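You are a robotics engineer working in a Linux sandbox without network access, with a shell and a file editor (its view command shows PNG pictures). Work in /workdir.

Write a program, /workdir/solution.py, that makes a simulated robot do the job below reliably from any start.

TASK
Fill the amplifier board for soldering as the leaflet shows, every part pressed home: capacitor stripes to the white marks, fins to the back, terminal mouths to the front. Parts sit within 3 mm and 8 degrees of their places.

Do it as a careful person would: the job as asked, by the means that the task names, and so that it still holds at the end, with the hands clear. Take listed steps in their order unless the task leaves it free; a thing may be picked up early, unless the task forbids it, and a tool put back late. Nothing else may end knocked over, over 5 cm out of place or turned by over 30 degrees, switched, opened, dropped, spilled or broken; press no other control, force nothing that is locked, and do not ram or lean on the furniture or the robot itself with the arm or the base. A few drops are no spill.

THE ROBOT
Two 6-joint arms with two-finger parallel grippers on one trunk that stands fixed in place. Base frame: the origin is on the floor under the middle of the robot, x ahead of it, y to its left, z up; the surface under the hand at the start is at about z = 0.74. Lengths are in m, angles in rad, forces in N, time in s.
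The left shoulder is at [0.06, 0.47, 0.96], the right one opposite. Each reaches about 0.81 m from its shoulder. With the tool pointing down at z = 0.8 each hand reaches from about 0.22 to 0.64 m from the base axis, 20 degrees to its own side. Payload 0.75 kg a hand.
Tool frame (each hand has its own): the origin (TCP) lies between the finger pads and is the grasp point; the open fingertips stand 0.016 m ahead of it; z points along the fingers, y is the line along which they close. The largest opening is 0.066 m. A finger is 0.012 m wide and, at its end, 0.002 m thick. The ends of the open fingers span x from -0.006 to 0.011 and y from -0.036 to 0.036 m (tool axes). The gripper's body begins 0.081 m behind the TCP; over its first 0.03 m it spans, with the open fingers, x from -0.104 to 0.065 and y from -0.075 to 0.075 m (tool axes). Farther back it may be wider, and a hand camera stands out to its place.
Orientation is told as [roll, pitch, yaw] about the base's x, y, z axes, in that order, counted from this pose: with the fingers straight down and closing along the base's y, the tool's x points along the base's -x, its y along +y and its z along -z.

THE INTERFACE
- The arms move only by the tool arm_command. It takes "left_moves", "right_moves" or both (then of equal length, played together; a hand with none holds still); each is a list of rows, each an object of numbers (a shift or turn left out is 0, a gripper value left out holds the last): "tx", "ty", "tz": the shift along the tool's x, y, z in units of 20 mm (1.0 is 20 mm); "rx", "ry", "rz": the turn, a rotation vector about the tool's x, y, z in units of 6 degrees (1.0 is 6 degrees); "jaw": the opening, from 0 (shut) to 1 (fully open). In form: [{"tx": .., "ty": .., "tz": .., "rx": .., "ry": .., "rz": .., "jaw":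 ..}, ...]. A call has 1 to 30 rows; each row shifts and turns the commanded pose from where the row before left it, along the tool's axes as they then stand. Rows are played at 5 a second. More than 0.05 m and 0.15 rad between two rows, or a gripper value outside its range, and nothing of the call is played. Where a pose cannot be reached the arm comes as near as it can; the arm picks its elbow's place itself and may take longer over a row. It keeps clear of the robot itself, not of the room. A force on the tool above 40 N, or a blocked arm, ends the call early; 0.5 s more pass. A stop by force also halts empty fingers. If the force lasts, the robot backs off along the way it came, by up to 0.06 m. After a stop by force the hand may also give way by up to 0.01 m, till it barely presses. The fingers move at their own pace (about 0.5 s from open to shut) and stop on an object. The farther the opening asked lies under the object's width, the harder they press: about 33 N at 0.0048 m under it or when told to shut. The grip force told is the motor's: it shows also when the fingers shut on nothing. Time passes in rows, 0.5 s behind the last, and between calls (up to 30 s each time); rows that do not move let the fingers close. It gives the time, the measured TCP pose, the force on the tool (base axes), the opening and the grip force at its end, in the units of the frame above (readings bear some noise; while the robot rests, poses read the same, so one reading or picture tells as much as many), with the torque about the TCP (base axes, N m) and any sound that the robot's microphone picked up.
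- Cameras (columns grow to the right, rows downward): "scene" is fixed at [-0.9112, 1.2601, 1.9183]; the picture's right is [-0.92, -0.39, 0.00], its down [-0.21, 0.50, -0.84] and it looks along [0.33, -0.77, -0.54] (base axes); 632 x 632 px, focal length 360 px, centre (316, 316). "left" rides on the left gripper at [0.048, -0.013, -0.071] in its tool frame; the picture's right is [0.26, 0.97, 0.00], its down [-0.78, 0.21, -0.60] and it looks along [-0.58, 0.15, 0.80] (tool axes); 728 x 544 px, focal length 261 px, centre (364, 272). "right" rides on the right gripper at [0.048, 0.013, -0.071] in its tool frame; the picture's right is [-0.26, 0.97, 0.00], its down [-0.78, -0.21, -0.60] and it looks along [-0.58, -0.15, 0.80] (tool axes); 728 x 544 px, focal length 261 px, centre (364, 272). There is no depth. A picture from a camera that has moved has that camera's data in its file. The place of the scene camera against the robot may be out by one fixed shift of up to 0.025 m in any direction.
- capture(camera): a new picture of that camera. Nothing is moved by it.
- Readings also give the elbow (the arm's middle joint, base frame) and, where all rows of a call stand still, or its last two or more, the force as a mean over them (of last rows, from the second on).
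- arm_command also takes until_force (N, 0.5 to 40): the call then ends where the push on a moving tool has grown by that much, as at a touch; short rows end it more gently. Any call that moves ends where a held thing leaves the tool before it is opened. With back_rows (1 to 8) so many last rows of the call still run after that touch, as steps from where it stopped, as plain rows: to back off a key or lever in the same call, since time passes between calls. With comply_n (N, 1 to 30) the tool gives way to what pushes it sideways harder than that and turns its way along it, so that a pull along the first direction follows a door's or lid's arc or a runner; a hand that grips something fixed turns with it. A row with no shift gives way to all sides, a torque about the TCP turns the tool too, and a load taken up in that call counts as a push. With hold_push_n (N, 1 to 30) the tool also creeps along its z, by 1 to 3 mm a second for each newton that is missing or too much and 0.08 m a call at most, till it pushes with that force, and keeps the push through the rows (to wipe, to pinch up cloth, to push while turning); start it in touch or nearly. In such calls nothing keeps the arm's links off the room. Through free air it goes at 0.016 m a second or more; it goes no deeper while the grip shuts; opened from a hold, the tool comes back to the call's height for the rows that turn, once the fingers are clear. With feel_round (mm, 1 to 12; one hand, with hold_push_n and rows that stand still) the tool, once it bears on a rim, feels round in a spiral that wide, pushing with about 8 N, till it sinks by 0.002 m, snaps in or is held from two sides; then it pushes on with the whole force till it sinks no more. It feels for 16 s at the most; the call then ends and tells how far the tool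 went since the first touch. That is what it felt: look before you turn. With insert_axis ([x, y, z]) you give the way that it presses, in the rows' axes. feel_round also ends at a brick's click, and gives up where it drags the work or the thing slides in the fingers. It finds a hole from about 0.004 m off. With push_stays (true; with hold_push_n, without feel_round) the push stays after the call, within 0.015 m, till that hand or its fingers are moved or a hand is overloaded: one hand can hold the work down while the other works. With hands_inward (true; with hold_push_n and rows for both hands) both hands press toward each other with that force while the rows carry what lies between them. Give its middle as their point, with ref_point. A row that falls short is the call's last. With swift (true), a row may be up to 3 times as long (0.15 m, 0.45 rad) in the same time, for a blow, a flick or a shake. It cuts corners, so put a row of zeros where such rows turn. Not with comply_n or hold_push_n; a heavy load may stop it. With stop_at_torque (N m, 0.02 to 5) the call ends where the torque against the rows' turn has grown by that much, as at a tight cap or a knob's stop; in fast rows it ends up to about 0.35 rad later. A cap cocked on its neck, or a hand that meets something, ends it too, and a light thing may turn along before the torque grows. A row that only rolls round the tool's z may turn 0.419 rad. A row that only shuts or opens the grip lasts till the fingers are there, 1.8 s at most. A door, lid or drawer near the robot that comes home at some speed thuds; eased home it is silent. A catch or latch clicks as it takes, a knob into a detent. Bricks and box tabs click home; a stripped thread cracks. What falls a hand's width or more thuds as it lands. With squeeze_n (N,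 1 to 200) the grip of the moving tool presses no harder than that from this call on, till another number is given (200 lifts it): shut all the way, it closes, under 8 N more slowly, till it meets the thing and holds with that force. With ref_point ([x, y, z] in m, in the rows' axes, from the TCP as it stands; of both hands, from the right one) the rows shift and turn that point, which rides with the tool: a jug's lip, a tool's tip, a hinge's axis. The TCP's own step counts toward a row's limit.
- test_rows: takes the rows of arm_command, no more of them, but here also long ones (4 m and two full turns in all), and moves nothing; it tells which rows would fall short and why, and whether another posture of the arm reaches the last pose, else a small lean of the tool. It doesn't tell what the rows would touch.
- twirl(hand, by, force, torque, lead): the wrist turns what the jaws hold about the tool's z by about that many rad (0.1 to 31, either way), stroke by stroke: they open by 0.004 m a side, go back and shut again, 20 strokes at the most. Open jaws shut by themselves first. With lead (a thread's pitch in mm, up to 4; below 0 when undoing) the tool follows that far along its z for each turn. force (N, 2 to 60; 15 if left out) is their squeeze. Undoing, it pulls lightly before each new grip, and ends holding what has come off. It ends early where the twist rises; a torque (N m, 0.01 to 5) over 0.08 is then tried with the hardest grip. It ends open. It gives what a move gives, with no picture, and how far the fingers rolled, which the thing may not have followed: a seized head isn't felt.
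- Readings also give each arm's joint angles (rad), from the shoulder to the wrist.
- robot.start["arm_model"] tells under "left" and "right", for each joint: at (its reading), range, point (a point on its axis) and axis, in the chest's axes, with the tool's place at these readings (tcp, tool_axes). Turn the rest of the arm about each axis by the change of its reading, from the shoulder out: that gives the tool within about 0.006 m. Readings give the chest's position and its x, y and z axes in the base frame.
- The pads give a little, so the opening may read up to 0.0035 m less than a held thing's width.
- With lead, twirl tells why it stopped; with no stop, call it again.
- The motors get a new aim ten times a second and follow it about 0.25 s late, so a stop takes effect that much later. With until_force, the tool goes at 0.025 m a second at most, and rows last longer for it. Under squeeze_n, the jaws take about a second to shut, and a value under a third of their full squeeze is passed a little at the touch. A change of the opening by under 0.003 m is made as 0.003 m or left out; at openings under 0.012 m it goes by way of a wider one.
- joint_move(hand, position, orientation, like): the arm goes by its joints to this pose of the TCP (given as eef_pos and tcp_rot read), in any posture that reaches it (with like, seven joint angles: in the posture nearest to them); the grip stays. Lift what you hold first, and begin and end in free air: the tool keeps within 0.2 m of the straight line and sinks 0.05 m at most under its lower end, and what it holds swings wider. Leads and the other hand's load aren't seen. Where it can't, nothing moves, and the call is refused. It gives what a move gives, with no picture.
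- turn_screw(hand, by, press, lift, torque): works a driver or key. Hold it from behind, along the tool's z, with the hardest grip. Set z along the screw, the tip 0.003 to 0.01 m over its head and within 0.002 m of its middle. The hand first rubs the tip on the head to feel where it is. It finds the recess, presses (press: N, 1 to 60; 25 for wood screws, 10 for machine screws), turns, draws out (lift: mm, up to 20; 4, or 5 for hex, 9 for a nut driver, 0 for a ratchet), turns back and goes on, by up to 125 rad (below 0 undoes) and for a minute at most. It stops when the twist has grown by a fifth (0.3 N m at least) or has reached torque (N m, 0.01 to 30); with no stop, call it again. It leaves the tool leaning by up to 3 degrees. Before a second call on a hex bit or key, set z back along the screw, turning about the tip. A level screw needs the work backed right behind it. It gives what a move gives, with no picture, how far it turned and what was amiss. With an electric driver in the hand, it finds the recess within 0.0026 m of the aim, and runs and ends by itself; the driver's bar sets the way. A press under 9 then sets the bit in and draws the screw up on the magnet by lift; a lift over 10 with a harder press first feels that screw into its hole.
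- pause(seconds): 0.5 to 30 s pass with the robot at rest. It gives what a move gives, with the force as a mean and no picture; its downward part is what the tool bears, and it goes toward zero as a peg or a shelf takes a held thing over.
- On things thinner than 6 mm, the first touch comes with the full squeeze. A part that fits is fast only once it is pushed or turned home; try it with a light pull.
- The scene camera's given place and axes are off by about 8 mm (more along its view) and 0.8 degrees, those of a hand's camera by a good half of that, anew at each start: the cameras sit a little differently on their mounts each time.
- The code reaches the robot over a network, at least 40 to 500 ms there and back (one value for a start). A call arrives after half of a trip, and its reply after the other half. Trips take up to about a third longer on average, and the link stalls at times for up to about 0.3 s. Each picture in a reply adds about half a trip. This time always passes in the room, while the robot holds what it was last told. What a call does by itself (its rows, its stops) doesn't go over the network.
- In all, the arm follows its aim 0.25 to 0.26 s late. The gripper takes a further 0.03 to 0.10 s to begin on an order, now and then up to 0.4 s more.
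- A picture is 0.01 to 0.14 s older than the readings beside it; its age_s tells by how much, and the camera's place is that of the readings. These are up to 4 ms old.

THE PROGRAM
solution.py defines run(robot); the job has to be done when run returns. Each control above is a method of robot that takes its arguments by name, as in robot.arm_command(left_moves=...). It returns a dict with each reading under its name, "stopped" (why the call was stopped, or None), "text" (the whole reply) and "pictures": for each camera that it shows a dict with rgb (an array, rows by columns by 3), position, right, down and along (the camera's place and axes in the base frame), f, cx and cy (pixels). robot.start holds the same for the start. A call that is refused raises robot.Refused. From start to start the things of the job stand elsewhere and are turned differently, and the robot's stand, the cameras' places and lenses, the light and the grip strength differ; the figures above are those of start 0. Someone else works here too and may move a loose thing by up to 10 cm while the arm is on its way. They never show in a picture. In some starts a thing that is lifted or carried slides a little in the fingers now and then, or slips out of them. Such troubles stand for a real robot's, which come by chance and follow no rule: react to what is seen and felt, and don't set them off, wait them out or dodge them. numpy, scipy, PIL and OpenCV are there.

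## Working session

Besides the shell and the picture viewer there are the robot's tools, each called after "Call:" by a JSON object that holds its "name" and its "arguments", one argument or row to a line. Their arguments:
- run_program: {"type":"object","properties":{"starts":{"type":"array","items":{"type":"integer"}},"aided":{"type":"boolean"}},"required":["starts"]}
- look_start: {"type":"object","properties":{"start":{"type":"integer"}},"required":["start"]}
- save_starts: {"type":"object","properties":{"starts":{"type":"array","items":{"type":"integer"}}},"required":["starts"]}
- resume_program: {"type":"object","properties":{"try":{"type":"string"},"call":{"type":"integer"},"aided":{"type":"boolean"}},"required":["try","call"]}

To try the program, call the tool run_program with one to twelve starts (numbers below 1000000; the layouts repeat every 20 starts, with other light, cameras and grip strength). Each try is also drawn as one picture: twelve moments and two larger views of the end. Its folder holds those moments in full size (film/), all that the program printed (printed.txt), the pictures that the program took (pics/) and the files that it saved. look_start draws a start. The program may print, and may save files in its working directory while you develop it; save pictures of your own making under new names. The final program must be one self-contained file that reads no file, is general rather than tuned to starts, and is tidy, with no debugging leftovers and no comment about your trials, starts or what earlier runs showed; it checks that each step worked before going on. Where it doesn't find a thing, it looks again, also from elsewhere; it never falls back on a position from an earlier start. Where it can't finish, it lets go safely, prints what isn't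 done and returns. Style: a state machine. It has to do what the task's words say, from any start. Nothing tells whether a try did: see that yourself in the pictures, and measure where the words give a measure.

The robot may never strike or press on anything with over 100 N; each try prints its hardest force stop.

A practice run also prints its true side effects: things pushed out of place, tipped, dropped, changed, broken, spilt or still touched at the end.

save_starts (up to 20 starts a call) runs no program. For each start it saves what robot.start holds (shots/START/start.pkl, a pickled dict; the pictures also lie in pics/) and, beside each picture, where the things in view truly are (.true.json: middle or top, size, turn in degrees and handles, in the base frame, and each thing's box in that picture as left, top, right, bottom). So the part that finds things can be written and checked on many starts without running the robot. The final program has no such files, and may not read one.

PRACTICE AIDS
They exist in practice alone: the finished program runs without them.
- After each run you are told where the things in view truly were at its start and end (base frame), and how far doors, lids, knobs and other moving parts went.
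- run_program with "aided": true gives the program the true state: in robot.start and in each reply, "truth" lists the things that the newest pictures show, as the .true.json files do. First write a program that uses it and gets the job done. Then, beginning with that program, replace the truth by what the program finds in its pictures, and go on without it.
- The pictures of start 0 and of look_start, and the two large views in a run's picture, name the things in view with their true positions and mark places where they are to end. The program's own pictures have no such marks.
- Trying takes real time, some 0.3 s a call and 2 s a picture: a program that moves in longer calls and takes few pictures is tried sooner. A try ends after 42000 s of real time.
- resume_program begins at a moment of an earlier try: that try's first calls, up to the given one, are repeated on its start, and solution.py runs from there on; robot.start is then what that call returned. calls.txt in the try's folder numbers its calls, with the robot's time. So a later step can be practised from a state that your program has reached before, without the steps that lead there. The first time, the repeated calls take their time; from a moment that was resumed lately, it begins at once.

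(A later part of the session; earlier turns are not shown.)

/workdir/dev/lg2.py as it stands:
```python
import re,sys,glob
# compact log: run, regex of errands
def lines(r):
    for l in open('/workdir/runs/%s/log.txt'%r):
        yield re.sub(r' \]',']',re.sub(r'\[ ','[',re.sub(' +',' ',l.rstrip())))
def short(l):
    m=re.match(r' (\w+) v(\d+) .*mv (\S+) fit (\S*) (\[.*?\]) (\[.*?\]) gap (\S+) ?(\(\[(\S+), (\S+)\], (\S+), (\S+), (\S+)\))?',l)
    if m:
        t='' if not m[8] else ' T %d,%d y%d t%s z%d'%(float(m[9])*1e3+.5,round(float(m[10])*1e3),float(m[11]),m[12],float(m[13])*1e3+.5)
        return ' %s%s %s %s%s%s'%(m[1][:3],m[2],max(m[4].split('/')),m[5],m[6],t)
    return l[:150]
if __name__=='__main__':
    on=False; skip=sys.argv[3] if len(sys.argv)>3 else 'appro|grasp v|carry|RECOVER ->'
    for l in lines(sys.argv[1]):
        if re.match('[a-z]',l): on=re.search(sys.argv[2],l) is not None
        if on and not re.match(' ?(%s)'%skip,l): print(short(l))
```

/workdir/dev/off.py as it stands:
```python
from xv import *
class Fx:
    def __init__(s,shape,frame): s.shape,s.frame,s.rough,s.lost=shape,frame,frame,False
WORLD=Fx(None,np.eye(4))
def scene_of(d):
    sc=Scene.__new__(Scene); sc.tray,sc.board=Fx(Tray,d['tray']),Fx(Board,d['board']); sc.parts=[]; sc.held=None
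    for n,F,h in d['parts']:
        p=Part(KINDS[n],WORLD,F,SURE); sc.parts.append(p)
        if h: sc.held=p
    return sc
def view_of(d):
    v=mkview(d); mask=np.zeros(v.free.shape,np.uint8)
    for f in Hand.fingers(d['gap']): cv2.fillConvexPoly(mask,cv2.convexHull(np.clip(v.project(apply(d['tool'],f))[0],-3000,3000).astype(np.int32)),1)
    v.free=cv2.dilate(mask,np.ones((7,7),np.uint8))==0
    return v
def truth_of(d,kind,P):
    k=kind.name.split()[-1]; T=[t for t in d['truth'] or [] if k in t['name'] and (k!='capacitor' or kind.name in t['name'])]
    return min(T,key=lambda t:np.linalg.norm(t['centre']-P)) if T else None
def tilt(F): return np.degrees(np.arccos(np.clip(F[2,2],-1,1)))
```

```bash
cd /workdir/dev && cat src/30_things.py; grep -n "def outline" -A32 src/40_arm.py | head -80
```

```text
# ---------------------------------------------------------------- the things of the job (sizes in mm)

BENCH = 0.74
WHITE, DARK = (1, 0.3, 1), (-1, -1, -1)
GREEN, BLUE, PINK = range(3)
FINE = 0.8 * MM
PIN_LENGTH = 7 * MM
HALF_TURN = pose(axes=rot(np.pi * EZ))


def mm(*values):
    return np.array(values, float) * MM


def skin(corners, pitch):
    """Points spread over the hull of some corners."""
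    points = []
    for a, b, c in corners[ConvexHull(corners).simplices]:
        count = int(np.ceil(2 * np.linalg.norm([a - b, b - c, c - a], axis=1).max() / pitch))
        points += [a + (b - a) * i / count + (c - a) * j / count for i in range(count + 1) for j in range(count + 1 - i)]
    points = np.vstack([corners, points])
    return points[np.unique(np.floor(points / pitch), axis=0, return_index=True)[1]]


def patch(centre, u, v, mix):
    """The rim of a rectangle with the half sides u and v."""
    return np.vstack([segment(centre + p - q, centre + p + q, -unit(p), STEP, mix, FINE) for p, q in ((u, v), (-u, v), (v, u), (-v, u))])


class Kind:
    """A kind of part. Its frame lies at its seat, between the pins, with the axes that it has on the finished board.

    marks are pairs of a surface's normal and edges on that surface; a polar part fits only one way round.
    feet are the points that touch first; from there it has depth to go. Higher than its perch, it may stand on something.
    top is where the fingertips press it home.
    holds tell how the fingers may close on it: the hand's heading in degrees, the middle, the width, a cost, and the push it bears.
    leeway is how far beside its seat it may land; landings are the aims of one try after another, across and along the closing line.
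    """

    def __init__(self, name, pins, solids, marks=(), polar=True, holds=None, top=0.0, looks=None, firmness=26):
        self.name, self.pins, self.solids, self.marks, self.polar = name, mm(*pins), solids, marks, polar
        self.looks = looks or solids
        self.wires = [Rod(0.68, -6.3, 0.8, y=y) for y in pins]
        body = solids[0]
        self.round = isinstance(body, Rod)
        self.height = max(solid.height for solid in solids)
        if holds is None and self.round:
            holds = [(heading, (0, 0), 2 * body.radius / MM, 0, firmness) for heading in range(0, 180, 10)]
        elif holds is None:
            depth, width = (body.high - body.low)[:2] / MM
            holds = [(0, (0, 0), width, 3, firmness), (90, (0, 0), depth, 0, firmness)]
        self.holds = holds
        if pins:
            self.feet, self.depth, self.perch, self.leeway = np.outer(self.pins, EY) - PIN_LENGTH * EZ, PIN_LENGTH, 3.5 * MM, mm(0.7, 0.7)
            self.landings = mm((0, 0), (0, 0), (1, 0), (-1, 0), (0, 1), (0, -1))
        else:
            self.feet, self.depth, self.perch, self.leeway = mm((0, 15, 0), (0, -15, 0)), 3.5 * MM, 4.4 * MM, mm(1.1, 0.7)
            self.landings = mm((1.3, 0), (2.2, 0), (1.3, 0.8), (1.3, -0.8), (3, 0), (0.3, 0))
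        rim = np.vstack([solid.edges(10 * np.array(eye))[:, 0:3] for solid in solids for eye in ((1, 1, 1), (-1, -1, -1))])
        self.skin = skin(np.vstack([rim] + [self.feet]), 4 * MM)
        low = self.skin[(self.skin[:, 2] > 0) & (self.skin[:, 2] < 15 * MM)]
        self.core = 0.7 * low + 0.3 * low.mean(0)
        inner = np.random.default_rng(0).uniform(self.skin.min(0), self.skin.max(0), (1000, 3))
        self.flesh = inner[np.any([solid.distance(inner) < 0 for solid in solids], axis=0)][:200]
        self.middle = (rim.min(0) + rim.max(0)) / 2
        self.top = mm(top, 0, 0) + self.height * EZ

    def outline(self, eye):
        """The edges that an eye in the part's frame sees."""
        rows = [solid.edges(eye, pitch=FINE, creases=not (self.round and self.polar)) for solid in self.looks]
        rows += [sides[np.abs(sides[:, 5]) > 0.5] for sides in (wire.edges(eye, pitch=FINE) for wire in self.wires)]
        rows += [edges for normal, edges in self.marks if unit(eye - edges[0, 0:3]) @ normal > 0.33]
        rows = np.vstack(rows)
        return rows[unhidden(eye, rows[:, 0:3], [(np.eye(4), self.looks)], -0.4 * MM)]


def capacitor(name, pitch, radius, height, lid):
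    top, stripe, bright = mm(0, 0, height + 0.05), 33 * DEG, (1, 1, 0.5)
    marks = [(EZ, arc(top, lid * MM, STEP, bright, (np.pi / 2 + 0.7, 2.5 * np.pi - 0.7), FINE))]
    for side in (-1, 1):
        outward = np.array([side * np.sin(stripe), np.cos(stripe), 0])
        inward, spoke = side * np.cross(EZ, outward), unit(np.array([1.0, side, 0])) * 0.87 * lid * MM
        marks += [(EZ, segment(top + outward * lid * MM, top + outward * (radius - 0.6) * MM, inward, STEP, bright, FINE)),
                  (outward, segment((outward * radius + 2 * EZ) * MM, (outward * radius + (height - 1) * EZ) * MM, inward, STEP, bright, FINE)),
                  (EZ, segment(top - spoke, top + spoke, np.cross(EZ, spoke), LINE, DARK, FINE))]
    return Kind(name, (pitch / 2, -pitch / 2), [Rod(radius - 0.1, 0.4, height - 0.0005 * height ** 2)], marks)


def block(depth, width, height):
    return Box((-depth / 2, -width / 2, 0), (depth / 2, width / 2, height))


def winding(radius, bottom, top):
    """The marks where a coil's copper meets its dark flanges."""
    marks = []
    for angle in np.arange(0, 360, 15) * DEG:
        for height, inward in ((bottom, EZ), (top, -EZ)):
            edges = arc(height * MM * EZ, radius * MM, STEP, (1, 0.2, -0.6), (angle - 7.5 * DEG, angle + 7.5 * DEG), FINE)
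            edges[:, 6:9] = inward
            marks.append((rot(angle * EZ) @ EX, edges))
    return marks


FUSE = Kind("fuse", (), [Roll(4.95, 9.6, 18.8, 5), Roll(4.95, -18.8, -9.6, 5), Roll(4.75, -9.6, 9.6, 5)], polar=False, holds=[(90, (0, 0), 9.5, 0, 22)])
TERMINAL = Kind("terminal block", (5, -5), [block(12.7, 19.5, 18.7)],
                [(EZ, arc(mm(0, y, 19.8), 2.75 * MM, STEP, (1, 0.7, 0), pitch=FINE)) for y in (5, -5)]
                + [(-EX, patch(mm(-6.35, y, 6), mm(0, 3.2, 0), mm(0, 0, 3.6), (0, -0.3, -1))) for y in (5, -5)])
RELAY = Kind("relay", (11, -4, -11), [block(12.5, 28.6, 25)], [(EZ, patch(mm(0, 11.4, 25.15), mm(5, 0, 0), mm(0, 1.5, 0), DARK))])
RECTIFIER = Kind("rectifier", (12.5, 2.5, -5, -12.5), [Box((-2.8, -15, 0), (2.8, 11, 20.9)), Box((-2.8, 11, 0), (2.8, 15, 17))],
                 holds=[(90, (0, 0), 5.6, 0, 26), (0, (0, 0), 30, 25, 26)])
COIL = Kind("coil", (6, -6), [Rod(8.85, 0, 21.1)], winding(8.85, 3.7, 17.9), polar=False, firmness=18)
RESISTOR = Kind("resistor", (4.5, -4.5), [block(9.85, 13.85, 26)], polar=False,
                holds=[(0, (0, 0), 13.85, 3, 26), (90, (0, 0), 9.85, 0, 26)] + [(side * 35.5, (0, 0), 16.95, 75, 14) for side in (-1, 1)])
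SLIM = capacitor("slim capacitor", 5.5, 6.5, 24, 4.25)
MEDIUM = capacitor("medium capacitor", 7.5, 9, 32.1, 5.9)
BIG = capacitor("big capacitor", 10, 15, 42.1, 9.95)
PACKAGE = Box((-2.5, -7.65, 0), (2.3, 7.65, 21.7))
TRANSISTOR = Kind("transistor", (5.5, 0, -5.5), [Box((2.3, -11.9, 0), (13.6, 11.9, 31.85)), PACKAGE],
                  [(-EX, carried(pose(mm(-3.7, 0, 16), rot(-np.pi / 2 * EY)), arc(np.zeros(3), 2.8 * MM, STEP, pitch=FINE)))], top=6,
                  holds=[(0, (4.5, 0), 23.8, 3, 26), (90, (5.55, 0), 16.1, 0, 26)] + [(side * 41, (6.6, -side), 25.3, 15, 22) for side in (-1, 1)],
                  looks=[PACKAGE, Box((2.3, -11.9, 0), (4.8, 11.9, 31.85))] + [Box((4.8, y - 0.85, 0), (13.6, y + 0.85, 31.85)) for y in np.linspace(-11.1, 11.1, 5)])
PINNED = (TERMINAL, RELAY, RECTIFIER, COIL, RESISTOR, SLIM, MEDIUM, TRANSISTOR, BIG)

# The leaflet's steps, each with its places on the amplifier board.
LEAFLET = (
    ((FUSE, -43, 113), (FUSE, -43, 62)),
    ((TERMINAL, -43, -82), (TERMINAL, -43, -117)),
    ((RELAY, 43, -112), (RECTIFIER, 0, 110)),
    ((COIL, 0, -108), (COIL, -43, -47)),
    ((RESISTOR, 0, -3), (RESISTOR, 0, 28), (RESISTOR, 0, -34), (RESISTOR, 0, -65)),
    ((SLIM, 0, 62), (SLIM, -43, -15)),
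    ((MEDIUM, 43, 23), (MEDIUM, -43, 18)),
    ((TRANSISTOR, 41, -20), (TRANSISTOR, 41, -64)),
    ((BIG, 43, 66), (BIG, 43, 113)),
)
FUSE_SEAT = mm(0, 0.25, 4.5)     # where a fuse lies in its clips, from the middle of their print


def print_of(kind, centre):
    """The white print and the holes of one place."""
    boxes = {FUSE: (17.7, 45.7), TERMINAL: (15.6, 22.5), RELAY: (15.7, 31.6), RECTIFIER: (8.6, 32.5), RESISTOR: (12.6, 16.6)}
    rings = {COIL: 10.75, SLIM: 8.25, MEDIUM: 10.75, BIG: 16.75}
    halved = kind.round and kind.polar
    if kind in boxes:
        rows = [rectangle(centre, mm(*boxes[kind]), LINE, WHITE)]
    elif halved:
        radius = rings[kind] * MM
        rows = [arc(centre, radius, LINE, WHITE, (np.pi + 0.1, 2 * np.pi - 0.1)), arc(centre, radius + 0.4 * MM, STEP, WHITE, (0, np.pi))]
        rows += [segment(centre + side * radius * EX, centre + side * mm(2.5, 0, 0), EY, STEP, WHITE) for side in (-1, 1)]
    elif kind.round:
        rows = [arc(centre, rings[kind] * MM, LINE, WHITE)]
    else:
        rows = [rectangle(centre + mm(9.05, 0, 0), mm(10.2, 27.5), STEP, WHITE), segment(centre + mm(-4.3, -13.3, 0), centre + mm(-4.3, 13.3, 0), EX, LINE, WHITE)]
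        rows += [segment(centre + mm(-4.3, y, 0), centre + mm(3.9, y, 0), EY, LINE, WHITE) for y in (-13.3, 13.3)]
    for y in kind.pins:
        rows.append(arc(centre + y * EY, 0.9 * MM, STEP, DARK))
        if y < 0 or not halved:
            rows.append(arc(centre + y * EY, 2.4 * MM, STEP, WHITE, pitch=2.5 * MM))
    return np.vstack(rows)


class Board:
    """The amplifier board in its holder; the frame lies on its top, on the middle row."""
    LEVEL = BENCH + 51.8 * MM
    PATCHES = ((GREEN, (-90, -165), (90, 165), -1), (GREEN, (-65, -140), (65, 140), 1))
    plate, face, shadow = (Box((-64, -140, low), (66, 140, high)) for low, high in ((-6, -0.6), (0, 0), (-40, -6)))
    holder = [Box((-49, -160, -40), (51.5, 160, -34.5))] + [Box((-39.5, side * 134.5, -35), (42, side * 156, 4)) for side in (-1, 1)]
    clips = [Box((-50.5, y + side * 9.8, 0), (-35.5, y + side * 21.5, 14.5)) for _, _, y in LEAFLET[0] for side in (-1, 1)]
    solids = [plate] + holder + clips
    places = [print_of(kind, mm(x, y, 0)) for step in LEAFLET for kind, x, y in step]
    prints = [rows[:, 0:3] for rows in places]
    edges = np.vstack(places + [segment(mm(65.8, -138, 0), mm(65.8, 138, 0), -EX, STEP, (0, 1, -1), 4 * MM)])

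    @classmethod
    def outline(cls, eye):
        return cls.edges


class Tray:
    """The blue job board with its slotted strips and the fuses' cradles; the frame lies on the middle of its top."""
    LEVEL = BENCH + 12 * MM
    SIZE = mm(309, 798.6)
    ROWS, SLOT, TOP = (-75, 0, 75), (185, 375), 12.5
    CRADLES, CRADLE_SEAT = ((-105, 45), (-105, -45)), 6.4
    LEDGE = -156.2      # a transistor lands there with its pins past the front edge, and can stand on its heat sink
    FRONT = -155.0      # where the pins touch that edge
    PATCHES = ((BLUE, (-185, -430), (185, 430), -0.5), (BLUE, (-155, -400), (155, 400), 0.3), (PINK, (-155, -400), (155, 400), -1),
               *((PINK, (x - 15, side * 280 - 95), (x + 15, side * 280 + 95), 3) for x in ROWS for side in (-1, 1)))
    strips = [Box((x - 15, side * 185, 0), (x + 15, side * 375, 12.5)) for x in ROWS for side in (-1, 1)]
    posts = [Box((x + a * 5.5, y + b * 11.4, 0), (x + a * 10, y + b * 18.6, 11)) for x, y in CRADLES for a in (-1, 1) for b in (-1, 1)]
    spots = [mm(x, side * y, 12.5) for x in ROWS for side in (-1, 1) for y in range(205, 356, 25)]
    slots = [Box((x - 1.4, side * 185, 12), (x + 1.4, side * 375, 12.5)) for x in ROWS for side in (-1, 1)]
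    blocks = [Box((x - 11, y + side * 11, 0), (x + 11, y + side * 19, 11.5)) for x, y in CRADLES for side in (-1, 1)]
    plate, face = Box((-155, -400, -12), (155, 400, -0.6)), Box((-154, -399, 0), (154, 399, 0))
    apron = Box((-290, -500, -13), (168, 500, -12))
    solids = [plate] + strips + posts
    surroundings = [Box((-400, -900, -60), (400, 900, -12)), Box((200, -260, -12), (400, 260, 330))]       # the bench and the leaflet
    border = rectangle(np.zeros(3), SIZE - 12.4 * MM, LINE, (1, 1, 0), 5 * MM)
    prints = np.split(border[:, 0:3], np.flatnonzero(np.diff(border[:, 6:9], axis=0).any(1)) + 1)
    edges = np.vstack([rectangle(np.zeros(3), SIZE, STEP, (-1, 0, 1), 5 * MM), border]
                      + [segment(mm(x + a * 1.42, side * 186, 12.5), mm(x + a * 1.42, side * 374, 12.5), a * EX, STEP, (1, 0.5, 0.5), 3 * MM)
                         for x in ROWS for side in (-1, 1) for a in (-1, 1)])

    @classmethod
    def outline(cls, eye):
        return np.vstack([cls.edges] + [strip.edges(eye, STEP, (1, 0, -0.7), pitch=2.5 * MM) for strip in cls.strips])


class Hand:
    """The gripper in its tool frame. A finger's y counts outward from half the opening."""
    OPENING, PAD, TIP = 66 * MM, mm(2.5, 0, 12), mm(5.5, 0, 17)
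    FINGER = np.array([(-1.5, 0, 15.5), (6.5, 0.3, 17), (-1.5, 2, 15.5), (6.5, 2.2, 17), (-23.5, 6, -45), (-26, 7, -54), (-22, 7.5, -59), (17.6, 7.8, -59),
                       (25.2, 7.2, -52), (23.8, 6.4, -44.5), (16.6, 27.7, -58.4), (21.9, 21.1, -41.1), (25.2, 25.6, -44.9), (16.9, 21, -29),
                       (-16.9, 21, -29), (-24, 26, -50)]) * MM
    BULGE, ROOT = mm((24, 30, -47), (21, 29.5, -37), (19, 24.5, -31), (-20, 30, -40)), Box((-26, 7.5, -90), (17, 28, -55)).corners
    LINES = (((-1.35, -0.11, 14.8), (-23.3, 6.04, -45.3), (1, 0, -0.3)), ((7.6, 1.0, 16.8), (16.9, 21.0, -29.0), (-1, -0.5, -0.3)))
    FINGER_SKIN = np.vstack([FINGER[:4], skin(FINGER, 4 * MM)])
    BODY = np.vstack([skin(Box(*box).corners, 10 * MM) for box in (((-25, -77, -110), (25, 77, -74)), ((-105, -29, -146), (30, 29, -98)),
                                                                   ((-30, -30, -215), (32, 30, -146)))])
    CAMERA = skin(Box((-9, -9, -19), (9, 9, 0)).corners, 4 * MM)

    @classmethod
    def points(cls, mount, *gaps):
        """Points on the surface of the whole hand, with the fingers at each of these openings."""
        fingers = [(cls.FINGER_SKIN + gap / 2 * EY) * (1, side, 1) for gap in gaps for side in (-1, 1)]
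        return np.vstack(fingers + [cls.BODY, apply(mount, cls.CAMERA)])

    @classmethod
    def fingers(cls, gap):
        """The convex pieces of the hand that its camera sees."""
        return [(piece + gap / 2 * EY) * (1, side, 1) for piece in (np.vstack([cls.FINGER, cls.BULGE]), cls.ROOT) for side in (-1, 1)]

    @classmethod
    def outline(cls, gap):
        return np.vstack([segment((mm(*start) + gap / 2 * EY) * (1, side, 1), (mm(*end) + gap / 2 * EY) * (1, side, 1),
                                  np.multiply(inward, (1, side, 1)), STEP, DARK, MM) for start, end, inward in cls.LINES for side in (-1, 1)])
```

```bash
cd /workdir/dev && cat ed.py; ./py fu.py 030 2>&1 | cut -c1-260 | head -90
```

```text
def sub(f,a,b):
    f='/workdir/dev/'+(f if '.' in f else [x for x in __import__('glob').glob('src/%s*'%f,root_dir='/workdir/dev')][0]); s=open(f).read(); assert s.count(a)==1,(f,a,s.count(a)); open(f,'w').write(s.replace(a,b))
def between(f,a,b,new):
    f='/workdir/dev/'+(f if '.' in f else [x for x in __import__('glob').glob('src/%s*'%f,root_dir='/workdir/dev')][0]); s=open(f).read(); assert s.count(a)==1,(f,a,s.count(a)); i=s.index(a); j=s.index(b,i) if b else len(s); open(f,'w').write(s[:i]+new+s[j:])
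308
   l12 |3.2>3.2@5 t4,5 s1 ~6.0/-3.0,-2.7 |P1.8>0.5@29 ~0.2/-3.0,-1.1 |P0.8>0.3@26
   l18 ~5.8/2.5,-3.1 |5.9>5.9@10 t5,8 s-5 ~7.5/3.4,-2.7 |5.9>6.3@10 t8,12 s-7 ~7.4/2.5,-4.8 |4.0>3.4@5 t5,5 s-0 |P2.2>0.1@29 ~6.9/-3.0,-2.7 |P0.5>0.4@23
   l18 ~3.9/2.5,-4.8 |3.9>1.5@22 t2,5 s3 ~3.8/-3.0,-2.3 |P-0.8>-2.4@10S
   l21 ~2.4/2.5,-1.9 |1.9>-0.8@14S   others 
313
   l6 |3.5>3.5@5 t4,5 s-2 |P1.8>-0.4@29 t0,5 s-7 ~5.0/3.0,-1.8 |P0.2>-0.6@29 t0,5 s-3
   l21 ~1.6/2.5,-2.1 |0.6>-1.3@22 t-0,1 s-2 |P-1.5>-1.5@5S   others 
317
   l6 |4.9>4.9@5 t4,5 s1 |P7.4>5.1@26 t0,5 s3 ~5.0/-3.0,-0.8 |P5.9>4.9@26 t0,5 s0
   l9 ~4.6/2.5,-3.2 |5.4>3.7@10 t4,4 s1 |P5.8>2.2@10S
   l18 ~5.3/2.5,-4.6 |4.7>2.2@22 t4,5 s2 ~9.7/-3.0,-3.2 |P5.5>4.3@26 t-0,5 s6 ~1.0/-3.0,-0.5 |P5.5>4.4@26 t-0,5 s6
   l21 ~5.1/2.5,-2.8 |4.8>4.3@10 t5,6 s-14 |P6.6>3.1@26 t-0,5 s7 ~3.4/-3.0,-0.9 |P5.6>4.9@26 t-0,5 s6   others 
320
   l9 |3.4>3.4@5 t4,5 s-2 |P1.4>-0.8@29 ~5.3/3.0,-4.4 |P0.2>-0.6@26
   l6 ~0.0/2.5,-2.4 |2.8>-5.8@18 t0,5 s-7 ~2.7/3.0,-3.3 |P0.0>-0.7@26 ~4.7/3.0,-2.2 |P0.2>-0.4@26
   l6 ~1.6/2.5,-1.6 |2.8>-1.9@14S
   l18 ~2.3/2.5,-1.9 |2.6>-4.0@18S   others 
321
   l9 |4.0>4.0@5 |P1.2>-0.5@26 ~3.7/3.0,-2.7 |P-0.0>-0.7@26
   l6 ~2.5/2.5,-1.7 |3.5>-1.6@14S
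   l18 ~1.1/2.5,-1.4 |3.3>1.3@22 t-0,0 s-4 ~3.4/3.0,-5.4 |P-4.1>-4.1@5S   others 
322
   l6 |4.8>4.8@5 t5,5 s1 |P2.0>0.3@26 t0,5 s3 |P0.8>0.2@23 t0,5 s-1
   l18 ~1.7/2.5,-0.9 |5.3>4.9@10 t3,7 s-5 ~2.1/3.4,-1.3 |4.4>-0.9@22 t-0,1 s-4 |P-1.8>-1.8@5S   others 
```

```bash
cd /workdir/dev && diff old/v28/80_job.py src/80_job.py; diff old/v28/70_hands.py src/70_hands.py; cat fu.py; ./py fu.py 029 2>&1 | cut -c1-200 | head -60
```

```text
278c278
<         closing = unit(tool[:3, 1] * (1, 1, 0))
---
>         closing, (across, along) = unit(tool[:3, 1] * (1, 1, 0)), errand.part.kind.landings[errand.landings]
280c280
<             return pose(errand.part.kind.landings[errand.landings] @ (np.cross(closing, EZ), closing)) @ errand.goal
---
>             return pose(across * np.cross(closing, EZ) + along * closing) @ errand.goal
283,284c283,284
<         tilted = pose(mm(0, -18.2 * high, 0), rot(high * np.clip(abs(slope), 6 * DEG, 9 * DEG) * EX)) @ pose(mm(0, 18.8 * high, 0))
<         return pose(self.place.offset) @ errand.goal @ tilted
---
>         low_end, tilt = mm(0, -18.8 * high, 0), rot(high * np.clip(abs(slope), 6 * DEG, 9 * DEG) * EX)
>         return pose(along * closing) @ errand.goal @ pose(low_end + across * high * EY, tilt) @ pose(-low_end)
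298c298
<         self.worker.slide(way)
---
>         self.worker.slide(way * (FUSE.landings[self.errand.landings, 0] + 1.2 * MM), 0)
315,318c315,316
<             seen, relative = worker.check_held(), inv(board.frame) @ part.where
<             if part.kind is FUSE and abs(relative[2, 1]) > 4.5 * DEG:      # one end lies on its stop
<                 place.offset -= 0.45 * MM * np.sign(relative[2, 1]) * part.where[:3, 1] * (1, 1, 0)
<             elif gave_way and (seen and place.height_of(relative) < self.STARTED or worker.sticks()):
---
>             seen_in = worker.check_held() and place.height_of(inv(board.frame) @ part.where) < self.STARTED
>             if gave_way and (seen_in or part.kind is FUSE or worker.sticks()):
344a343,349
>     def check_seated(self, goal):
>         """Look how the part sits in its place."""
>         part = self.place.part
>         if part.kind is FUSE:
>             part.give(part.holder, raised(goal, 2 * MM))
>         self.check_standing(part, CLIPPED if part.kind is FUSE else LEANING)
> 
360c365
<         self.check_standing(part, LEANING)
---
>         self.check_seated(goal)
364a370,372
>         if part.kind is FUSE and abs(part.where[2, 1]) > 2 * DEG:       # its high end may lie on the stop
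>             worker.touch(raised(goal @ grip.tool, 1 * MM))
>             worker.slide(-3 * MM * np.sign(part.where[2, 1]) * goal[:3, 1], 1)
369c377
<         self.check_standing(part, LEANING)
---
>         self.check_seated(goal)
213,214c213,214
<     def slide(self, way):
<         """Slide the landed part a little way, bearing on it lightly, until it meets something."""
---
>     def slide(self, way, bearing):
>         """Slide a part by a vector, or until it meets something. bearing is the push down on it as a share of the push along."""
216,218c216,218
<         for force in (1, 2, 3, 4):
<             arm.press(np.zeros(3), force * way - 1.0 * EZ, apply(arm.tool, Hand.PAD), 2)
<             if (apply(arm.tool, Hand.PAD) - start) @ way > 1.5 * MM:
---
>         for force in (1, 2, 3, 4, 4):
>             arm.press(np.zeros(3), force * unit(way) - (1 + bearing * force) * EZ, apply(arm.tool, Hand.PAD), 2)
>             if (apply(arm.tool, Hand.PAD) - start - way) @ way > 0:
252c252
<             blocked = height > part.kind.depth / 2 and heights[0] - height < 0.09 * MM * max(force - forces[0], 5)
---
>             blocked = height > part.kind.perch and heights[0] - height < 0.09 * MM * max(force - forces[0], 5)
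266a267,270
>     def touch(self, tool):
>         """Set the fingertips on a part."""
>         self.land(tool, Hand.TIP, 0.5 * MM, np.eye(3, 2) * 1.1 * MM)
> 
270c274
<         self.land(start, Hand.TIP, 0.5 * MM, np.eye(3, 2) * 1.1 * MM)
---
>         self.touch(start)
from off import *
import re
from lg2 import lines
for f in sorted(glob.glob('/workdir/runs/%s*/log.txt'%sys.argv[1])):
    r=f.split('/')[3]; on=False; last=None; V,_=loadx(r); o=r[-3:]; others=[]
    for l in lines(r):
        if re.match('[a-z]',l):
            on=l.startswith('fuse')
            if on and 'board' in l: o+='\n   '+re.search(r'(left|right)',l)[1][0]+re.search(r'ln (\S+)',l)[1]
        p=re.match(' (inse|push) (hd|5:)',l)
        if p and not on and l.endswith('S'): others.append(int(l.split()[-1].split(':')[0]))
        if on and p: last=l
        if on and l.startswith(' slide'): w=l.split(); o+=' ~%s/%s,%s'%(w[1],w[3],w[5])
        m=re.match(r' \w+ v(\d+) ',l)
        if on and last and m:
            d=V[int(m[1])]; F=min((F for n,F,h in d['parts'] if n=='fuse'),key=lambda F:np.linalg.norm(F[:3,3]-d['tool'][:3,3])); t=truth_of(d,FUSE,F[:3,3]); R=inv(d['board'])@F
            st=re.findall(r'(\d+):\S+,\S+,(\S+)\(',last); o+=' |%s%s>%s@%s'%('P'*(' push' in last),st[0][1],st[-1][1],st[-1][0])
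            if last.endswith('S'): o+='S'
            elif t:
                a=t['tilt']*DEG; art=5*(abs(np.cos(a))+abs(np.sin(a))-1)
                o+=' t%.0f,%.0f s%.0f'%(t['foot_top_z'][0]*1e3-796+art,t['foot_top_z'][1]*1e3-806-art,np.degrees(R[2,1]))
            last=None
    print(o[:900],'  others',np.percentile(others,[0,50,100]) if others else '')
308
   l12 |3.3>-1.7@14S
   l21 |3.1>2.9@10 t3,5 s-3 |4.7>4.7@10 t4,7 s-6 |5.5>5.6@10 t5,8 s-5 |6.0>6.4@10 t5,9 s-6 |6.3>6.1@10 t5,9 s-6 |6.7>6.9@10 t7,9 s-5
   l18 |4.3>3.6@18 t5,5 s1 |5.1>5.2@10 t5,8 s-4 |4.7>2.5@22 t4,4 s-1 |P-3.0>-3.0@5S   others [10. 14. 19.]
309
   l6 |2.3>-1.7@22S
   l21 |3.1>-1.5@18S   others [10. 16. 22.]
310
   l9 |2.1>-0.8@10S
   l18 |2.9>-2.2@14S   others [10. 14. 18.]
311
   l6 |2.7>-3.6@18 t1,1 s-1
   l15 |1.4>0.4@10S   others [10. 14. 18.]
312
   l12 |3.3>-0.5@14S
   l21 |3.5>-0.4@18S   others [ 5. 12. 18.]
313
   l6 |2.5>-1.4@18S
   l21 |1.6>-0.5@22 t-0,2 s-4 |P-2.4>-2.4@5S   others [10. 14. 18.]
314
   l12 |2.7>-0.5@10S
   l21 |3.3>-1.3@14S   others [10. 14. 22.]
315
   l9 |3.7>-2.1@14S
   l18 |3.3>-1.1@10S   others [10. 14. 22.]
316
   l9 |2.8>-0.6@10S
   l18 |4.0>-1.1@18S   others [10. 14. 18.]
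317
   l6 |3.2>-2.0@22S
   l21 |1.2>-0.0@22 t-0,3 s-6 |3.2>0.5@22 t-0,4 s-9 |4.4>1.1@22 t-0,4 s-10 |3.9>2.3@22 t4,5 s1 |P2.2>-0.8@32 t-0,5 s3 |P1.0>-0.2@26 t-0,5 s3
   l18 |4.0>3.9@10 t4,6 s-3 |5.3>5.0@10 t5,8 s-4 |6.2>6.3@10 t5,10 s-7 |6.3>6.5@10 t5,10 s-8 |6.7>6.6@10 t5,10 s-9 |7.1>7.2@10 t5,12 s-10
   l15 |3.9>2.5@22 t4,5 s2 |6.2>5.2@18 t5,8 s-5 |6.6>6.4@10 t5,10 s-8 |6.6>6.7@10 t5,11 s-9 |6.7>6.8@10 t5,10 s-8 |7.0>7.2@10 t5,11 s-10
   l15 |3.8>3.4@10 t5,5 s-1 |6.3>6.0@10 t5,9 s-7 |6.2>5.9@10 t8,9 s3 |8.6>8.4@10 t7,12 s-7 |9.0>9.2@10 t7,13 s-8 |9.3>9.3@10 t7,13 s-10
   l12 |10.4>10.2@10 t9,13 s-7 |10.6>10.5@10 t9,13 s-6 |10.8>10.6@10 t9,14 s-7 |10.6>10.7@10 t11,13 s-4 |11.3>11.1@10 t10,14 s-7 |11.0>10.9@10 t9,14 s-8
   l9 |14.3>14.1@10 t12,17 s-7 |14.5>14.2@10 t12,18 s-8 |14.7>14.5@10 t12,18 s-9   others [10. 14. 18.]
318
   l9 |3.5>-0.5@14S
   l18 |3.5>-0.9@10S   others [10. 14. 18.]
319
   l9 |3.6>-0.7@14S
   l18 |3.1>-0.8@22S   others [10. 14. 18.]
```

```bash
cd /workdir/dev && sed -n 95,332p src/40_arm.py
```

```text
        fixture = np.r_[40 * MM, 40 * MM, 0.3 * MM, 0.002, 0.002, 6 * DEG]
        self.prior = np.diag(np.r_[arm, arm, fixture, fixture] ** 2)
        heights = [self.TRAY.start + 2, self.BOARD.start + 2]
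        self.prior[np.ix_(heights, heights)] += (8 * MM) ** 2
        self.state, self.covariance = np.zeros(54), self.prior.copy()
        self.first_sightings = []       # kept and solved anew as a whole, until the calibration is settled

    def expected(self, slope, noise):
        return slope @ self.covariance @ slope.T + noise

    def doubt(self, first, deviations):
        index = first + np.arange(len(deviations))
        self.covariance[index, index] += np.square(deviations)

    def update(self, slope, noise, information, pull):
        gain = self.covariance @ slope.T @ np.linalg.inv(np.eye(6) + information @ self.expected(slope, noise))
        self.state = self.state + gain @ pull
        covariance = self.covariance - gain @ information @ slope @ self.covariance
        self.covariance = (covariance + covariance.T) / 2

    def learn(self, sighting):
        if self.first_sightings is None:
            slope, pull = sighting.linearised()
            self.update(slope, sighting.noise, sighting.information, pull)
        else:
            self.first_sightings.append(sighting)
            self.solve()

    def solve(self):
        for _ in range(3):
            point, terms = self.state, [(sighting, *sighting.linearised()) for sighting in self.first_sightings]
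            self.state, self.covariance = np.zeros(len(point)), self.prior
            for sighting, slope, pull in terms:
                self.update(slope, 4 * sighting.noise, sighting.information, pull + sighting.information @ slope @ (point - self.state))

    def settle(self):
        """From now on follow the sightings one by one, measuring from the tray where it is."""
        self.first_sightings = None
        self.update(np.eye(len(self.state))[self.TRAY], spread(0.1 * MM, 2e-4), 1e12 * np.eye(6), np.zeros(6))


class Arm:
    """One arm: its readings, where its tool truly is, and moves that allow for the play in its joints."""
    PLAY = np.array([5.5, 15.0, 4.0, 3.0, 2.5, 4.0]) * 1e-3       # half the dead band of each joint
    DROOP = np.array([0.0, -14.0, 8.0, 0.0, -6.0, 0.0]) * 1e-3    # aim minus reading in the middle of that band
    STIFFNESS = np.array([78.0, 230.0, 200.0, 52.0, 80.0, 10.0])     # N m per rad

    def __init__(self, robot, name, calibration):
        self.robot, self.name, self.calibration = robot, name, calibration
        self.side = 1 if name == "left" else -1
        self.first = 0 if name == "left" else Calibration.SIZE
        start = robot.start
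        self.chain = Chain(start["arm_model"][name], np.array(start["chest position"]))
        self.shoulder = self.chain.points[1]
        self.sounds = ""
        self.read(start)
        self.told_mount = inv(self.told) @ camera_pose(start["pictures"][name])
        self.aim, self.last_look = self.joints.copy(), self.joints.copy()
        self.lead = np.array([self.DROOP - self.PLAY, self.DROOP + self.PLAY])     # aim minus reading on the way down and up

    def read(self, reply):
        self.joints = np.array(reply[self.name + "_joint angles"])[JOINTS]
        self.refine(pose(reply[self.name + "_eef_pos"], Rotation.from_euler("xyz", reply[self.name + "_tcp_rot"]).as_matrix() @ DOWN))
        self.gap = reply[self.name + "_finger_gap"]
        self.force = np.array(reply.get(self.name + "_mean force", reply[self.name + "_ft_force"]))
        self.listen(reply)

    def listen(self, reply):
        self.sounds += str(reply.get("heard", ""))

    def snapped(self):
        return "snap" in self.sounds

    def touches(self):
        return self.force[2] > 8

    def refine(self, told):
        """Take the joints from a told pose of the tool, which is given more finely than they are."""
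        exact = self.chain.inverse(told, self.joints)
        if exact is not None and np.abs(exact - self.joints).max() < 0.04:
            self.joints = exact
        self.told = told

    # where things truly are

    def part(self, piece):
        return self.calibration.state[self.first:self.first + Calibration.SIZE][piece]

    def base(self):
        return nudged(pose(self.shoulder), self.part(Calibration.BASE)) @ pose(-self.shoulder)

    def sag(self, joints):
        """How each joint's sag moves it; it grows with the reach beyond that joint."""
        result = np.zeros((6, 3))
        result[[1, 2, 4], [0, 1, 2]] = self.chain.forward(joints)[1][2, [1, 2, 4]] / 0.5 + (1.0, 0.7, 0.1)
        return result

    def bend(self, joints):
        return self.part(Calibration.OFFSET) + self.sag(joints) @ self.part(Calibration.SAG)

    def tool_at(self, joints):
        return self.base() @ self.chain.forward(joints + self.bend(joints))[0]

    def joints_for(self, tool, near):
        true = self.chain.inverse(inv(self.base()) @ tool, near + self.bend(near))
        return None if true is None else true - self.bend(true)

    def posture(self, tool, spare=None):
        """The joints for a true pose. With a spare for the shoulder, only such as leave room for corrections."""
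        true = self.chain.posture(inv(self.base()) @ tool)
        if true is None:
            return None
        joints = true - self.bend(true)
        return joints if self.allows(joints, spare) and (spare is None or true[2] > 0.6) else None

    def allows(self, joints, spare=None):
        """Whether the joints keep off their ends, and the elbow and the wrist are bent."""
        room = ((0, 0, 0.4, 0.05, 2.03, 0.05), (0, 0, 0, -0.05, 0, -0.05))
        if spare is not None:
            room = ((0.1, 0.1, 0.5, 0.15, 2.1, 0.15), (-0.1, -spare, -0.3, -0.15, -0.1, -0.15))
        low, high = self.chain.range.T + room
        return (joints > low).all() and (joints < high).all()

    @property
    def tool(self):
        return self.tool_at(self.joints)

    frame = tool

    @property
    def mount(self):
        return nudged(self.told_mount, self.part(Calibration.MOUNT))

    def camera_at(self, joints):
        """The camera's pose, and how the calibration's state moves it."""
        tool, jacobian = self.chain.forward(joints + self.bend(joints))
        base, mount = self.base(), self.mount
        camera = base @ tool @ mount
        turning = both(base[:3, :3]) @ lever(tool[:3, :3] @ mount[:3, 3]) @ jacobian
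        slope = np.zeros((6, len(self.calibration.state)))
        slope[:, self.first:self.first + Calibration.SIZE] = np.c_[
            turning, turning @ self.sag(joints), lever(camera[:3, 3] - apply(base, self.shoulder)), both((base @ tool)[:3, :3])]
        return camera, slope

    def seen_from_camera(self):
        """The tool's pose in the camera's frame, and how the calibration's state moves it."""
        slope = np.zeros((6, len(self.calibration.state)))
        slope[:, self.first:self.first + Calibration.SIZE][:, Calibration.MOUNT] = -both(self.mount[:3, :3].T)
        return inv(self.mount), slope

    # moving

    def play(self, aims, opening=None, still=0):
        """Send the joints' aims as rows. Returns whether they were played to the end."""
        last, rows = self.chain.forward(self.aim)[0], []
        for aim in aims:
            new = self.chain.forward(aim)[0]
            step = difference(new, last)
            count = int(np.ceil(max(np.linalg.norm(step[:3]) / 0.049, np.linalg.norm(step[3:]) / 0.147, 1e-9)))
            for _ in range(count):
                local = both(last[:3, :3].T) @ step / count
                rows.append(dict(zip(("tx", "ty", "tz", "rx", "ry", "rz"), map(float, np.r_[local[:3] / 0.02, local[3:] / (6 * DEG)]))))
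                last = nudged(last, step / count)
            self.aim = aim
        rows += [{"tx": 0.0} for _ in range(still)]
        if opening is not None:
            rows[0]["jaw"] = float(np.clip(opening / Hand.OPENING, 0, 1))
        for first in range(0, len(rows), 30):
            reply = self.robot.arm_command(**{self.name + "_moves": rows[first:first + 30]})
            self.read(reply)
            if reply["stopped"] or "out of reach" in reply["text"]:
                self.aim = self.joints.copy()
                return False
        return True

    def follow(self, path, opening=None, still=0, learn=True):
        """Go through a list of joint readings, each joint's aim leading by its play."""
        lead, anchor, way, aims = np.clip(self.aim - self.joints, *self.lead), self.joints, np.zeros(6), []
        for joints in path:
            moved = np.abs(joints - anchor) > 0.0006
            way = np.where(moved, np.sign(joints - anchor), way)
            anchor = np.where(moved, joints, anchor)
            lead = np.where(way > 0, self.lead[1], np.where(way < 0, self.lead[0], lead))
            aims.append(joints + lead)
        played = self.play(aims, opening, still)
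        if learn and played and not self.touches():
            miss = np.clip(path[-1] - self.joints, -0.012, 0.012) * np.abs(way)
            self.lead += miss * np.array([np.where(way < 0, 0.4, 0.15), np.where(way > 0, 0.4, 0.15)])
            middle, half = self.lead.mean(0), np.clip((self.lead[1] - self.lead[0]) / 2, 0.3 * self.PLAY, 1.7 * self.PLAY)
            self.lead = np.array([middle - half, middle + half])
        return played

    def press(self, shift, force, point, rows=1):
        """Aim at the tool's pose moved by a shift, and beyond it by what the joints give under a force at a point."""
        tool, jacobian = self.chain.forward(self.joints + self.bend(self.joints))
        jacobian = lever(point - self.tool[:3, 3]) @ jacobian
        motion = np.linalg.solve(jacobian.T @ jacobian + np.diag([0, 1, 1, 0, 0, 0]) * 1e-3, jacobian[:3].T @ shift)
        torque = jacobian[:3].T @ force
        way = np.clip((motion + torque / self.STIFFNESS) / (2 * self.PLAY), -1, 1)
        way[1] = np.sign(torque[1])
        aim = self.joints + motion + self.lead.mean(0) + way * (self.lead[1] - self.lead[0]) / 2 + torque / self.STIFFNESS
        aim = np.clip(aim, self.chain.range[:, 0] + 0.01, self.chain.range[:, 1] - 0.01)
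        return self.play([self.aim + (aim - self.aim) * (i + 1) / rows for i in range(rows)])

    def line(self, goal, stride=0.02):
        """The joints along the straight line to a pose of the tool; None where it leaves the arm's reach."""
        start, joints, path = self.tool, self.joints, []
        step = difference(goal, start)
        count = int(np.ceil(max(np.linalg.norm(step[:3]) / stride, np.linalg.norm(step[3:]) / 0.1, 1e-9)))
        for i in range(1, count + 1):
            joints = self.joints_for(nudged(start, step * i / count), joints)
            if joints is None:
                return None
            path.append(joints)
        return path if self.allows(joints) else None

    def creep(self, goal, point):
        """The joints that bring a point of the tool to its place in a pose nearby.

        Where the shoulder would have to rise only a little it stays: its wide play would make the tool jump.
        """
        tool, weights = self.tool, np.array([1, 1, 0.3, 0.15, 0.15, 0.15])
        jacobian = weights[:, None] * (lever(tool[:3, :3] @ point) @ self.chain.forward(self.joints + self.bend(self.joints))[1])
        error = weights * difference(goal @ pose(point), tool @ pose(point))
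        motion = np.linalg.lstsq(jacobian, error, rcond=1e-3)[0]
        if -0.008 < motion[1] < 0:
            motion = np.linalg.lstsq(jacobian * (1, 0, 1, 1, 1, 1), error, rcond=1e-3)[0]
        return self.joints + motion

    def sweep(self, start, goal):
        """The joints along the straight line in their own space."""
        step = difference(self.tool_at(goal), self.tool_at(start))
        count = int(np.ceil(max(np.linalg.norm(step[:3]) / 0.035, np.abs(goal - start).max() / 0.12, np.linalg.norm(step[3:]) / 0.12, 1e-9)))
        return [start + (goal - start) * i / count for i in range(1, count + 1)]


def camera_pose(picture):
    return pose(picture["position"], Rotation.from_matrix(np.array([picture["right"], picture["down"], picture["along"]]).T).as_matrix())
```

```bash
cd /workdir/dev && cp -r src old/v29 && sed -n 1,30p src/20_edges.py && sed -n 150,290p src/20_edges.py; cat fg2.py
```

```text
# ---------------------------------------------------------------- fitting shapes to pictures

STEP, LINE, ANY = 0, 1, 2      # an edge that is brighter inside, a thin bright line, any change of colour


class View:
    """A picture with the pose of its camera and a mask of the pixels that may be used."""

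    def __init__(self, picture, camera):
        self.rgb = picture["rgb"].astype(np.float32)
        self.f = picture["f"]
        self.centre = np.array([picture["cx"], picture["cy"]]) - 0.5
        self.camera = camera
        self.free = np.ones(self.rgb.shape[:2], bool)
        self.fits = []

    def project(self, points):
        local = apply(inv(self.camera), points)
        depth = np.maximum(local[..., 2:], 1e-4)
        return self.centre + self.f * local[..., :2] / depth, local[..., 2]

    def usable(self, points, margin=3):
        pixels, depth = self.project(points)
        height, width = self.free.shape
        inside = (depth > 0.01) & (pixels > margin).all(-1) & (pixels < (width - 1 - margin, height - 1 - margin)).all(-1)
        index = np.rint(pixels * inside[..., None]).astype(int)
        return inside & self.free[index[..., 1], index[..., 0]]

    def colours(self, pixels):
        grid = pixels.astype(np.float32).reshape(len(pixels), -1, 2)
class Roll:
    """A cylinder that lies along y at some height."""

    def __init__(self, radius, start, end, height):
        self.rod, self.frame = Rod(radius, start, end), pose(height * MM * EZ, rot(-EX * np.pi / 2))
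        self.back, self.height, self.reach = inv(self.frame), (height + radius) * MM, max(height + radius, end, -start) * MM

    def distance(self, points):
        return self.rod.distance(apply(self.back, points))

    def hides(self, eye, points, grow):
        return self.rod.hides(apply(self.back, eye), apply(self.back, points), grow)

    def edges(self, eye, **style):
        return carried(self.frame, self.rod.edges(apply(self.back, eye), **style))


def unhidden(eye, points, bodies, grow):
    """Which points the eye sees past the bodies, which are pairs of a pose and a list of solids."""
    seen = np.ones(len(points), bool)
    for frame, solids in bodies:
        back = inv(frame)
        local_eye, local = apply(back, eye), apply(back, points)
        for solid in solids:
            seen &= ~solid.hides(local_eye, local, grow)
    return seen


class Profiles:
    """How strongly the picture shows each edge point's kind of edge, along the normal through that point."""
    FINE = 0.5      # pixels from one sample to the next

    def __init__(self, view, edges, pivot, reach, thin=2.5):
        pixels, depth = view.project(edges[:, 0:3])
        tangent = unit(view.project(edges[:, 0:3] + 1e-4 * edges[:, 3:6])[0] - pixels)
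        normal = np.c_[-tangent[:, 1], tangent[:, 0]]
        inner = view.project(edges[:, 0:3] + 1e-4 * edges[:, 6:9])[0] - pixels
        normal *= np.where((inner * normal).sum(1) < 0, -1, 1)[:, None]
        cell = np.c_[np.floor(pixels / thin), np.abs(normal[:, 0]) > 0.7]
        self.index = keep = np.sort(np.unique(cell, axis=0, return_index=True)[1])
        edges, pixels, depth, tangent, normal = edges[keep], pixels[keep], depth[keep], tangent[keep], normal[keep]
        self.edges, self.pixels, self.normal = edges, pixels, normal

        slope = np.c_[normal, -(normal * (pixels - view.centre)).sum(1) / view.f] * (view.f / depth)[:, None]
        slope = slope @ view.camera[:3, :3].T
        self.jacobian = np.c_[slope, np.cross(edges[:, 0:3] - pivot, slope)]

        self.half = int(reach / self.FINE)
        offsets = np.arange(-self.half - 8, self.half + 9) * self.FINE
        line = pixels[:, None] + offsets[None, :, None] * normal[:, None]
        colour = sum(view.colours(line + side * tangent[:, None]) for side in (-1, 0, 1)) / 3
        gain = 130 / (40 + ndimage.maximum_filter1d(ndimage.uniform_filter1d(colour.max(2), 5, axis=1), 13, axis=1))
        mixed = (colour * edges[:, None, 9:12]).sum(2)
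        step = 2 * ndimage.gaussian_filter1d(mixed, 1.6, axis=1, order=1)
        ridge = -5 * ndimage.gaussian_filter1d(mixed, 1.8, axis=1, order=2)
        change = 2 * np.linalg.norm(ndimage.gaussian_filter1d(colour, 1.6, axis=1, order=1), axis=2)
        kind = edges[:, 12:13]
        self.raw = np.where(kind == STEP, step, np.where(kind == LINE, ridge, change))[:, 8:-8]
        level = np.maximum(self.raw, 0) * np.minimum(gain[:, 8:-8], 1.5)
        self.strength = level ** 2 / (level ** 2 + 6.0 ** 2)
        middle = self.raw[:, 1:-1]
        self.peak = np.pad((middle > self.raw[:, :-2]) & (middle >= self.raw[:, 2:]), ((0, 0), (1, 1)))
        self.peak &= self.raw > 0.45 * ndimage.maximum_filter1d(self.raw, 9, axis=1)

    def score(self, steps, blur):
        """For each step of the shape, how well its edges then lie on edges of the picture."""
        peaks = self.strength * self.peak
        field = np.minimum(ndimage.gaussian_filter1d(peaks, blur / self.FINE, axis=1, mode="constant") * 2.5 * blur / self.FINE, 1)
        field = np.pad(field - field.mean(1, keepdims=True), ((0, 0), (1, 1))).astype(np.float32)
        index = np.rint((self.jacobian / self.FINE).astype(np.float32) @ steps.T.astype(np.float32)).astype(np.int32)
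        return np.take_along_axis(field, np.clip(index + self.half + 1, 0, 2 * self.half + 2), axis=1).sum(0)

    def match(self, step, width):
        """The offset of the edge that each point belongs to, and its weight."""
        expected = self.jacobian @ step
        offsets = np.arange(-self.half, self.half + 1) * self.FINE
        merit = self.strength * self.peak / (1 + ((offsets - expected[:, None]) / width) ** 2) ** 2
        best = np.clip(merit.argmax(1), 1, 2 * self.half - 1)
        rows = np.arange(len(best))
        a, b, c = (self.raw[rows, best + k] for k in (-1, 0, 1))
        found = offsets[best] + self.FINE * np.clip(0.5 * (a - c) / np.minimum(a - 2 * b + c, -1e-6), -0.5, 0.5)
        return found, self.strength[rows, best] * self.peak[rows, best] / (1 + ((found - expected) / width) ** 2) ** 2


class Fit:
    """A pose fitted to pictures, its covariance, the number of edge points in view, and the share of them that agree."""
    CHANCE = 0.3

    def __init__(self, frame, covariance, count=0, agreement=0.0):
        self.frame, self.covariance, self.count, self.agreement = frame, covariance, count, agreement
        self.evidence = count * (agreement - self.CHANCE)


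def fit_pose(views, outline, prior, covariance, noise=0.6, start=None):
    """Fit a shape's pose. outline(view, frame) gives the edge points that the view would show of it."""
    random = np.random.default_rng(0)
    information = np.linalg.inv(covariance)
    frame = prior if start is None else start
    for stage, reach in enumerate((None, 7, 4, 3)):
        sets = [(view, outline(view, frame)) for view in views]
        sets = [(view, edges) for view, edges in sets if len(edges) > 3]
        if not sets:
            return Fit(prior, covariance)
        step, scatter = np.zeros(6), np.linalg.cholesky(covariance)
        if stage == 0:
            reach = max(np.percentile(np.linalg.norm(Profiles(view, edges[::5], frame[:3, 3], 1).jacobian @ scatter, axis=1), 70)
                        for view, edges in sets) * 3
            reach = float(np.clip(reach, 5, 45))
        profiles = [Profiles(view, edges, frame[:3, 3], reach, 2.5 if stage else 4.0) for view, edges in sets]
        offset = difference(frame, prior)
        if stage == 0:
            step = search(profiles, scatter, information, offset, reach, random)
        for width in ((2.5, 1.5, 1.0, 1.0), (1.5, 1.0, 0.8), (1.0, 0.7, 0.7), (0.7, 0.7))[stage]:
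            normal, pull, weights = information.copy(), -information @ offset, []
            for each in profiles:
                found, weight = each.match(step, width)
                normal += each.jacobian.T @ (each.jacobian * weight[:, None]) / noise ** 2
                pull += each.jacobian.T @ (found * weight) / noise ** 2
                weights.append(weight)
            step = np.linalg.solve(normal, pull)
        frame = nudged(frame, step)
        weights = np.concatenate(weights)
        result = Fit(frame, np.linalg.inv(normal), len(weights), weights.mean())
    return result


def search(profiles, scatter, information, offset, reach, random):
    """The best of many random steps, drawn ever closer around the best ones so far."""
    steps = np.vstack([np.zeros(6), random.standard_normal((1500, 6)) @ scatter.T])
    blur = reach / 7
    while True:
        merit = sum(each.score(steps, max(blur, 1.0)) for each in profiles)
        merit -= np.einsum("ij,jk,ik->i", steps + offset, information, steps + offset) * 0.5
        best = steps[np.argsort(-merit)[:25]]
        if blur < 0.8:
            return best[0]
        blur *= 0.65
        shape = np.linalg.cholesky(0.3 * np.cov(best.T) + scatter @ scatter.T * (0.5 * blur / reach) ** 2)
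        steps = np.vstack([best, np.repeat(best, 30, axis=0) + random.standard_normal((750, 6)) @ shape.T])


from fg import *
o=Hand.outline
for r in sorted(x.split('/')[-1] for a in sys.argv[1:] for x in glob.glob('/workdir/runs/'+a)):
    for h in('left','right'):
        vs,M=finger_views(r,h); told=vs[0].told; S=np.vstack([np.zeros(6),np.random.default_rng(0).multivariate_normal(np.zeros(6),COV/2,11)]); s=r[-3:]+h[0]
        for k in(.3,.15):
            def ol(gap): e=o(gap); e[:,9:12]*=k; return e
            Hand.outline=ol
            F=[fit1(vs[:1],told,s) for s in S]; b,B=max(F,key=lambda x:x[0].evidence)
            bad=[f.agreement for f,m in F if np.linalg.norm((m-B)[:3,3])>2*MM]
            s+=' | %.2f %d %.2f %s'%(b.agreement,12-len(bad),max(bad,default=0),(M-B)[:3,3]*1e3)
            if k==.3: s+=' min %.2f'%min(fit1([v],B,np.zeros(6))[0].agreement for v in vs)
        print(s,flush=True)
```

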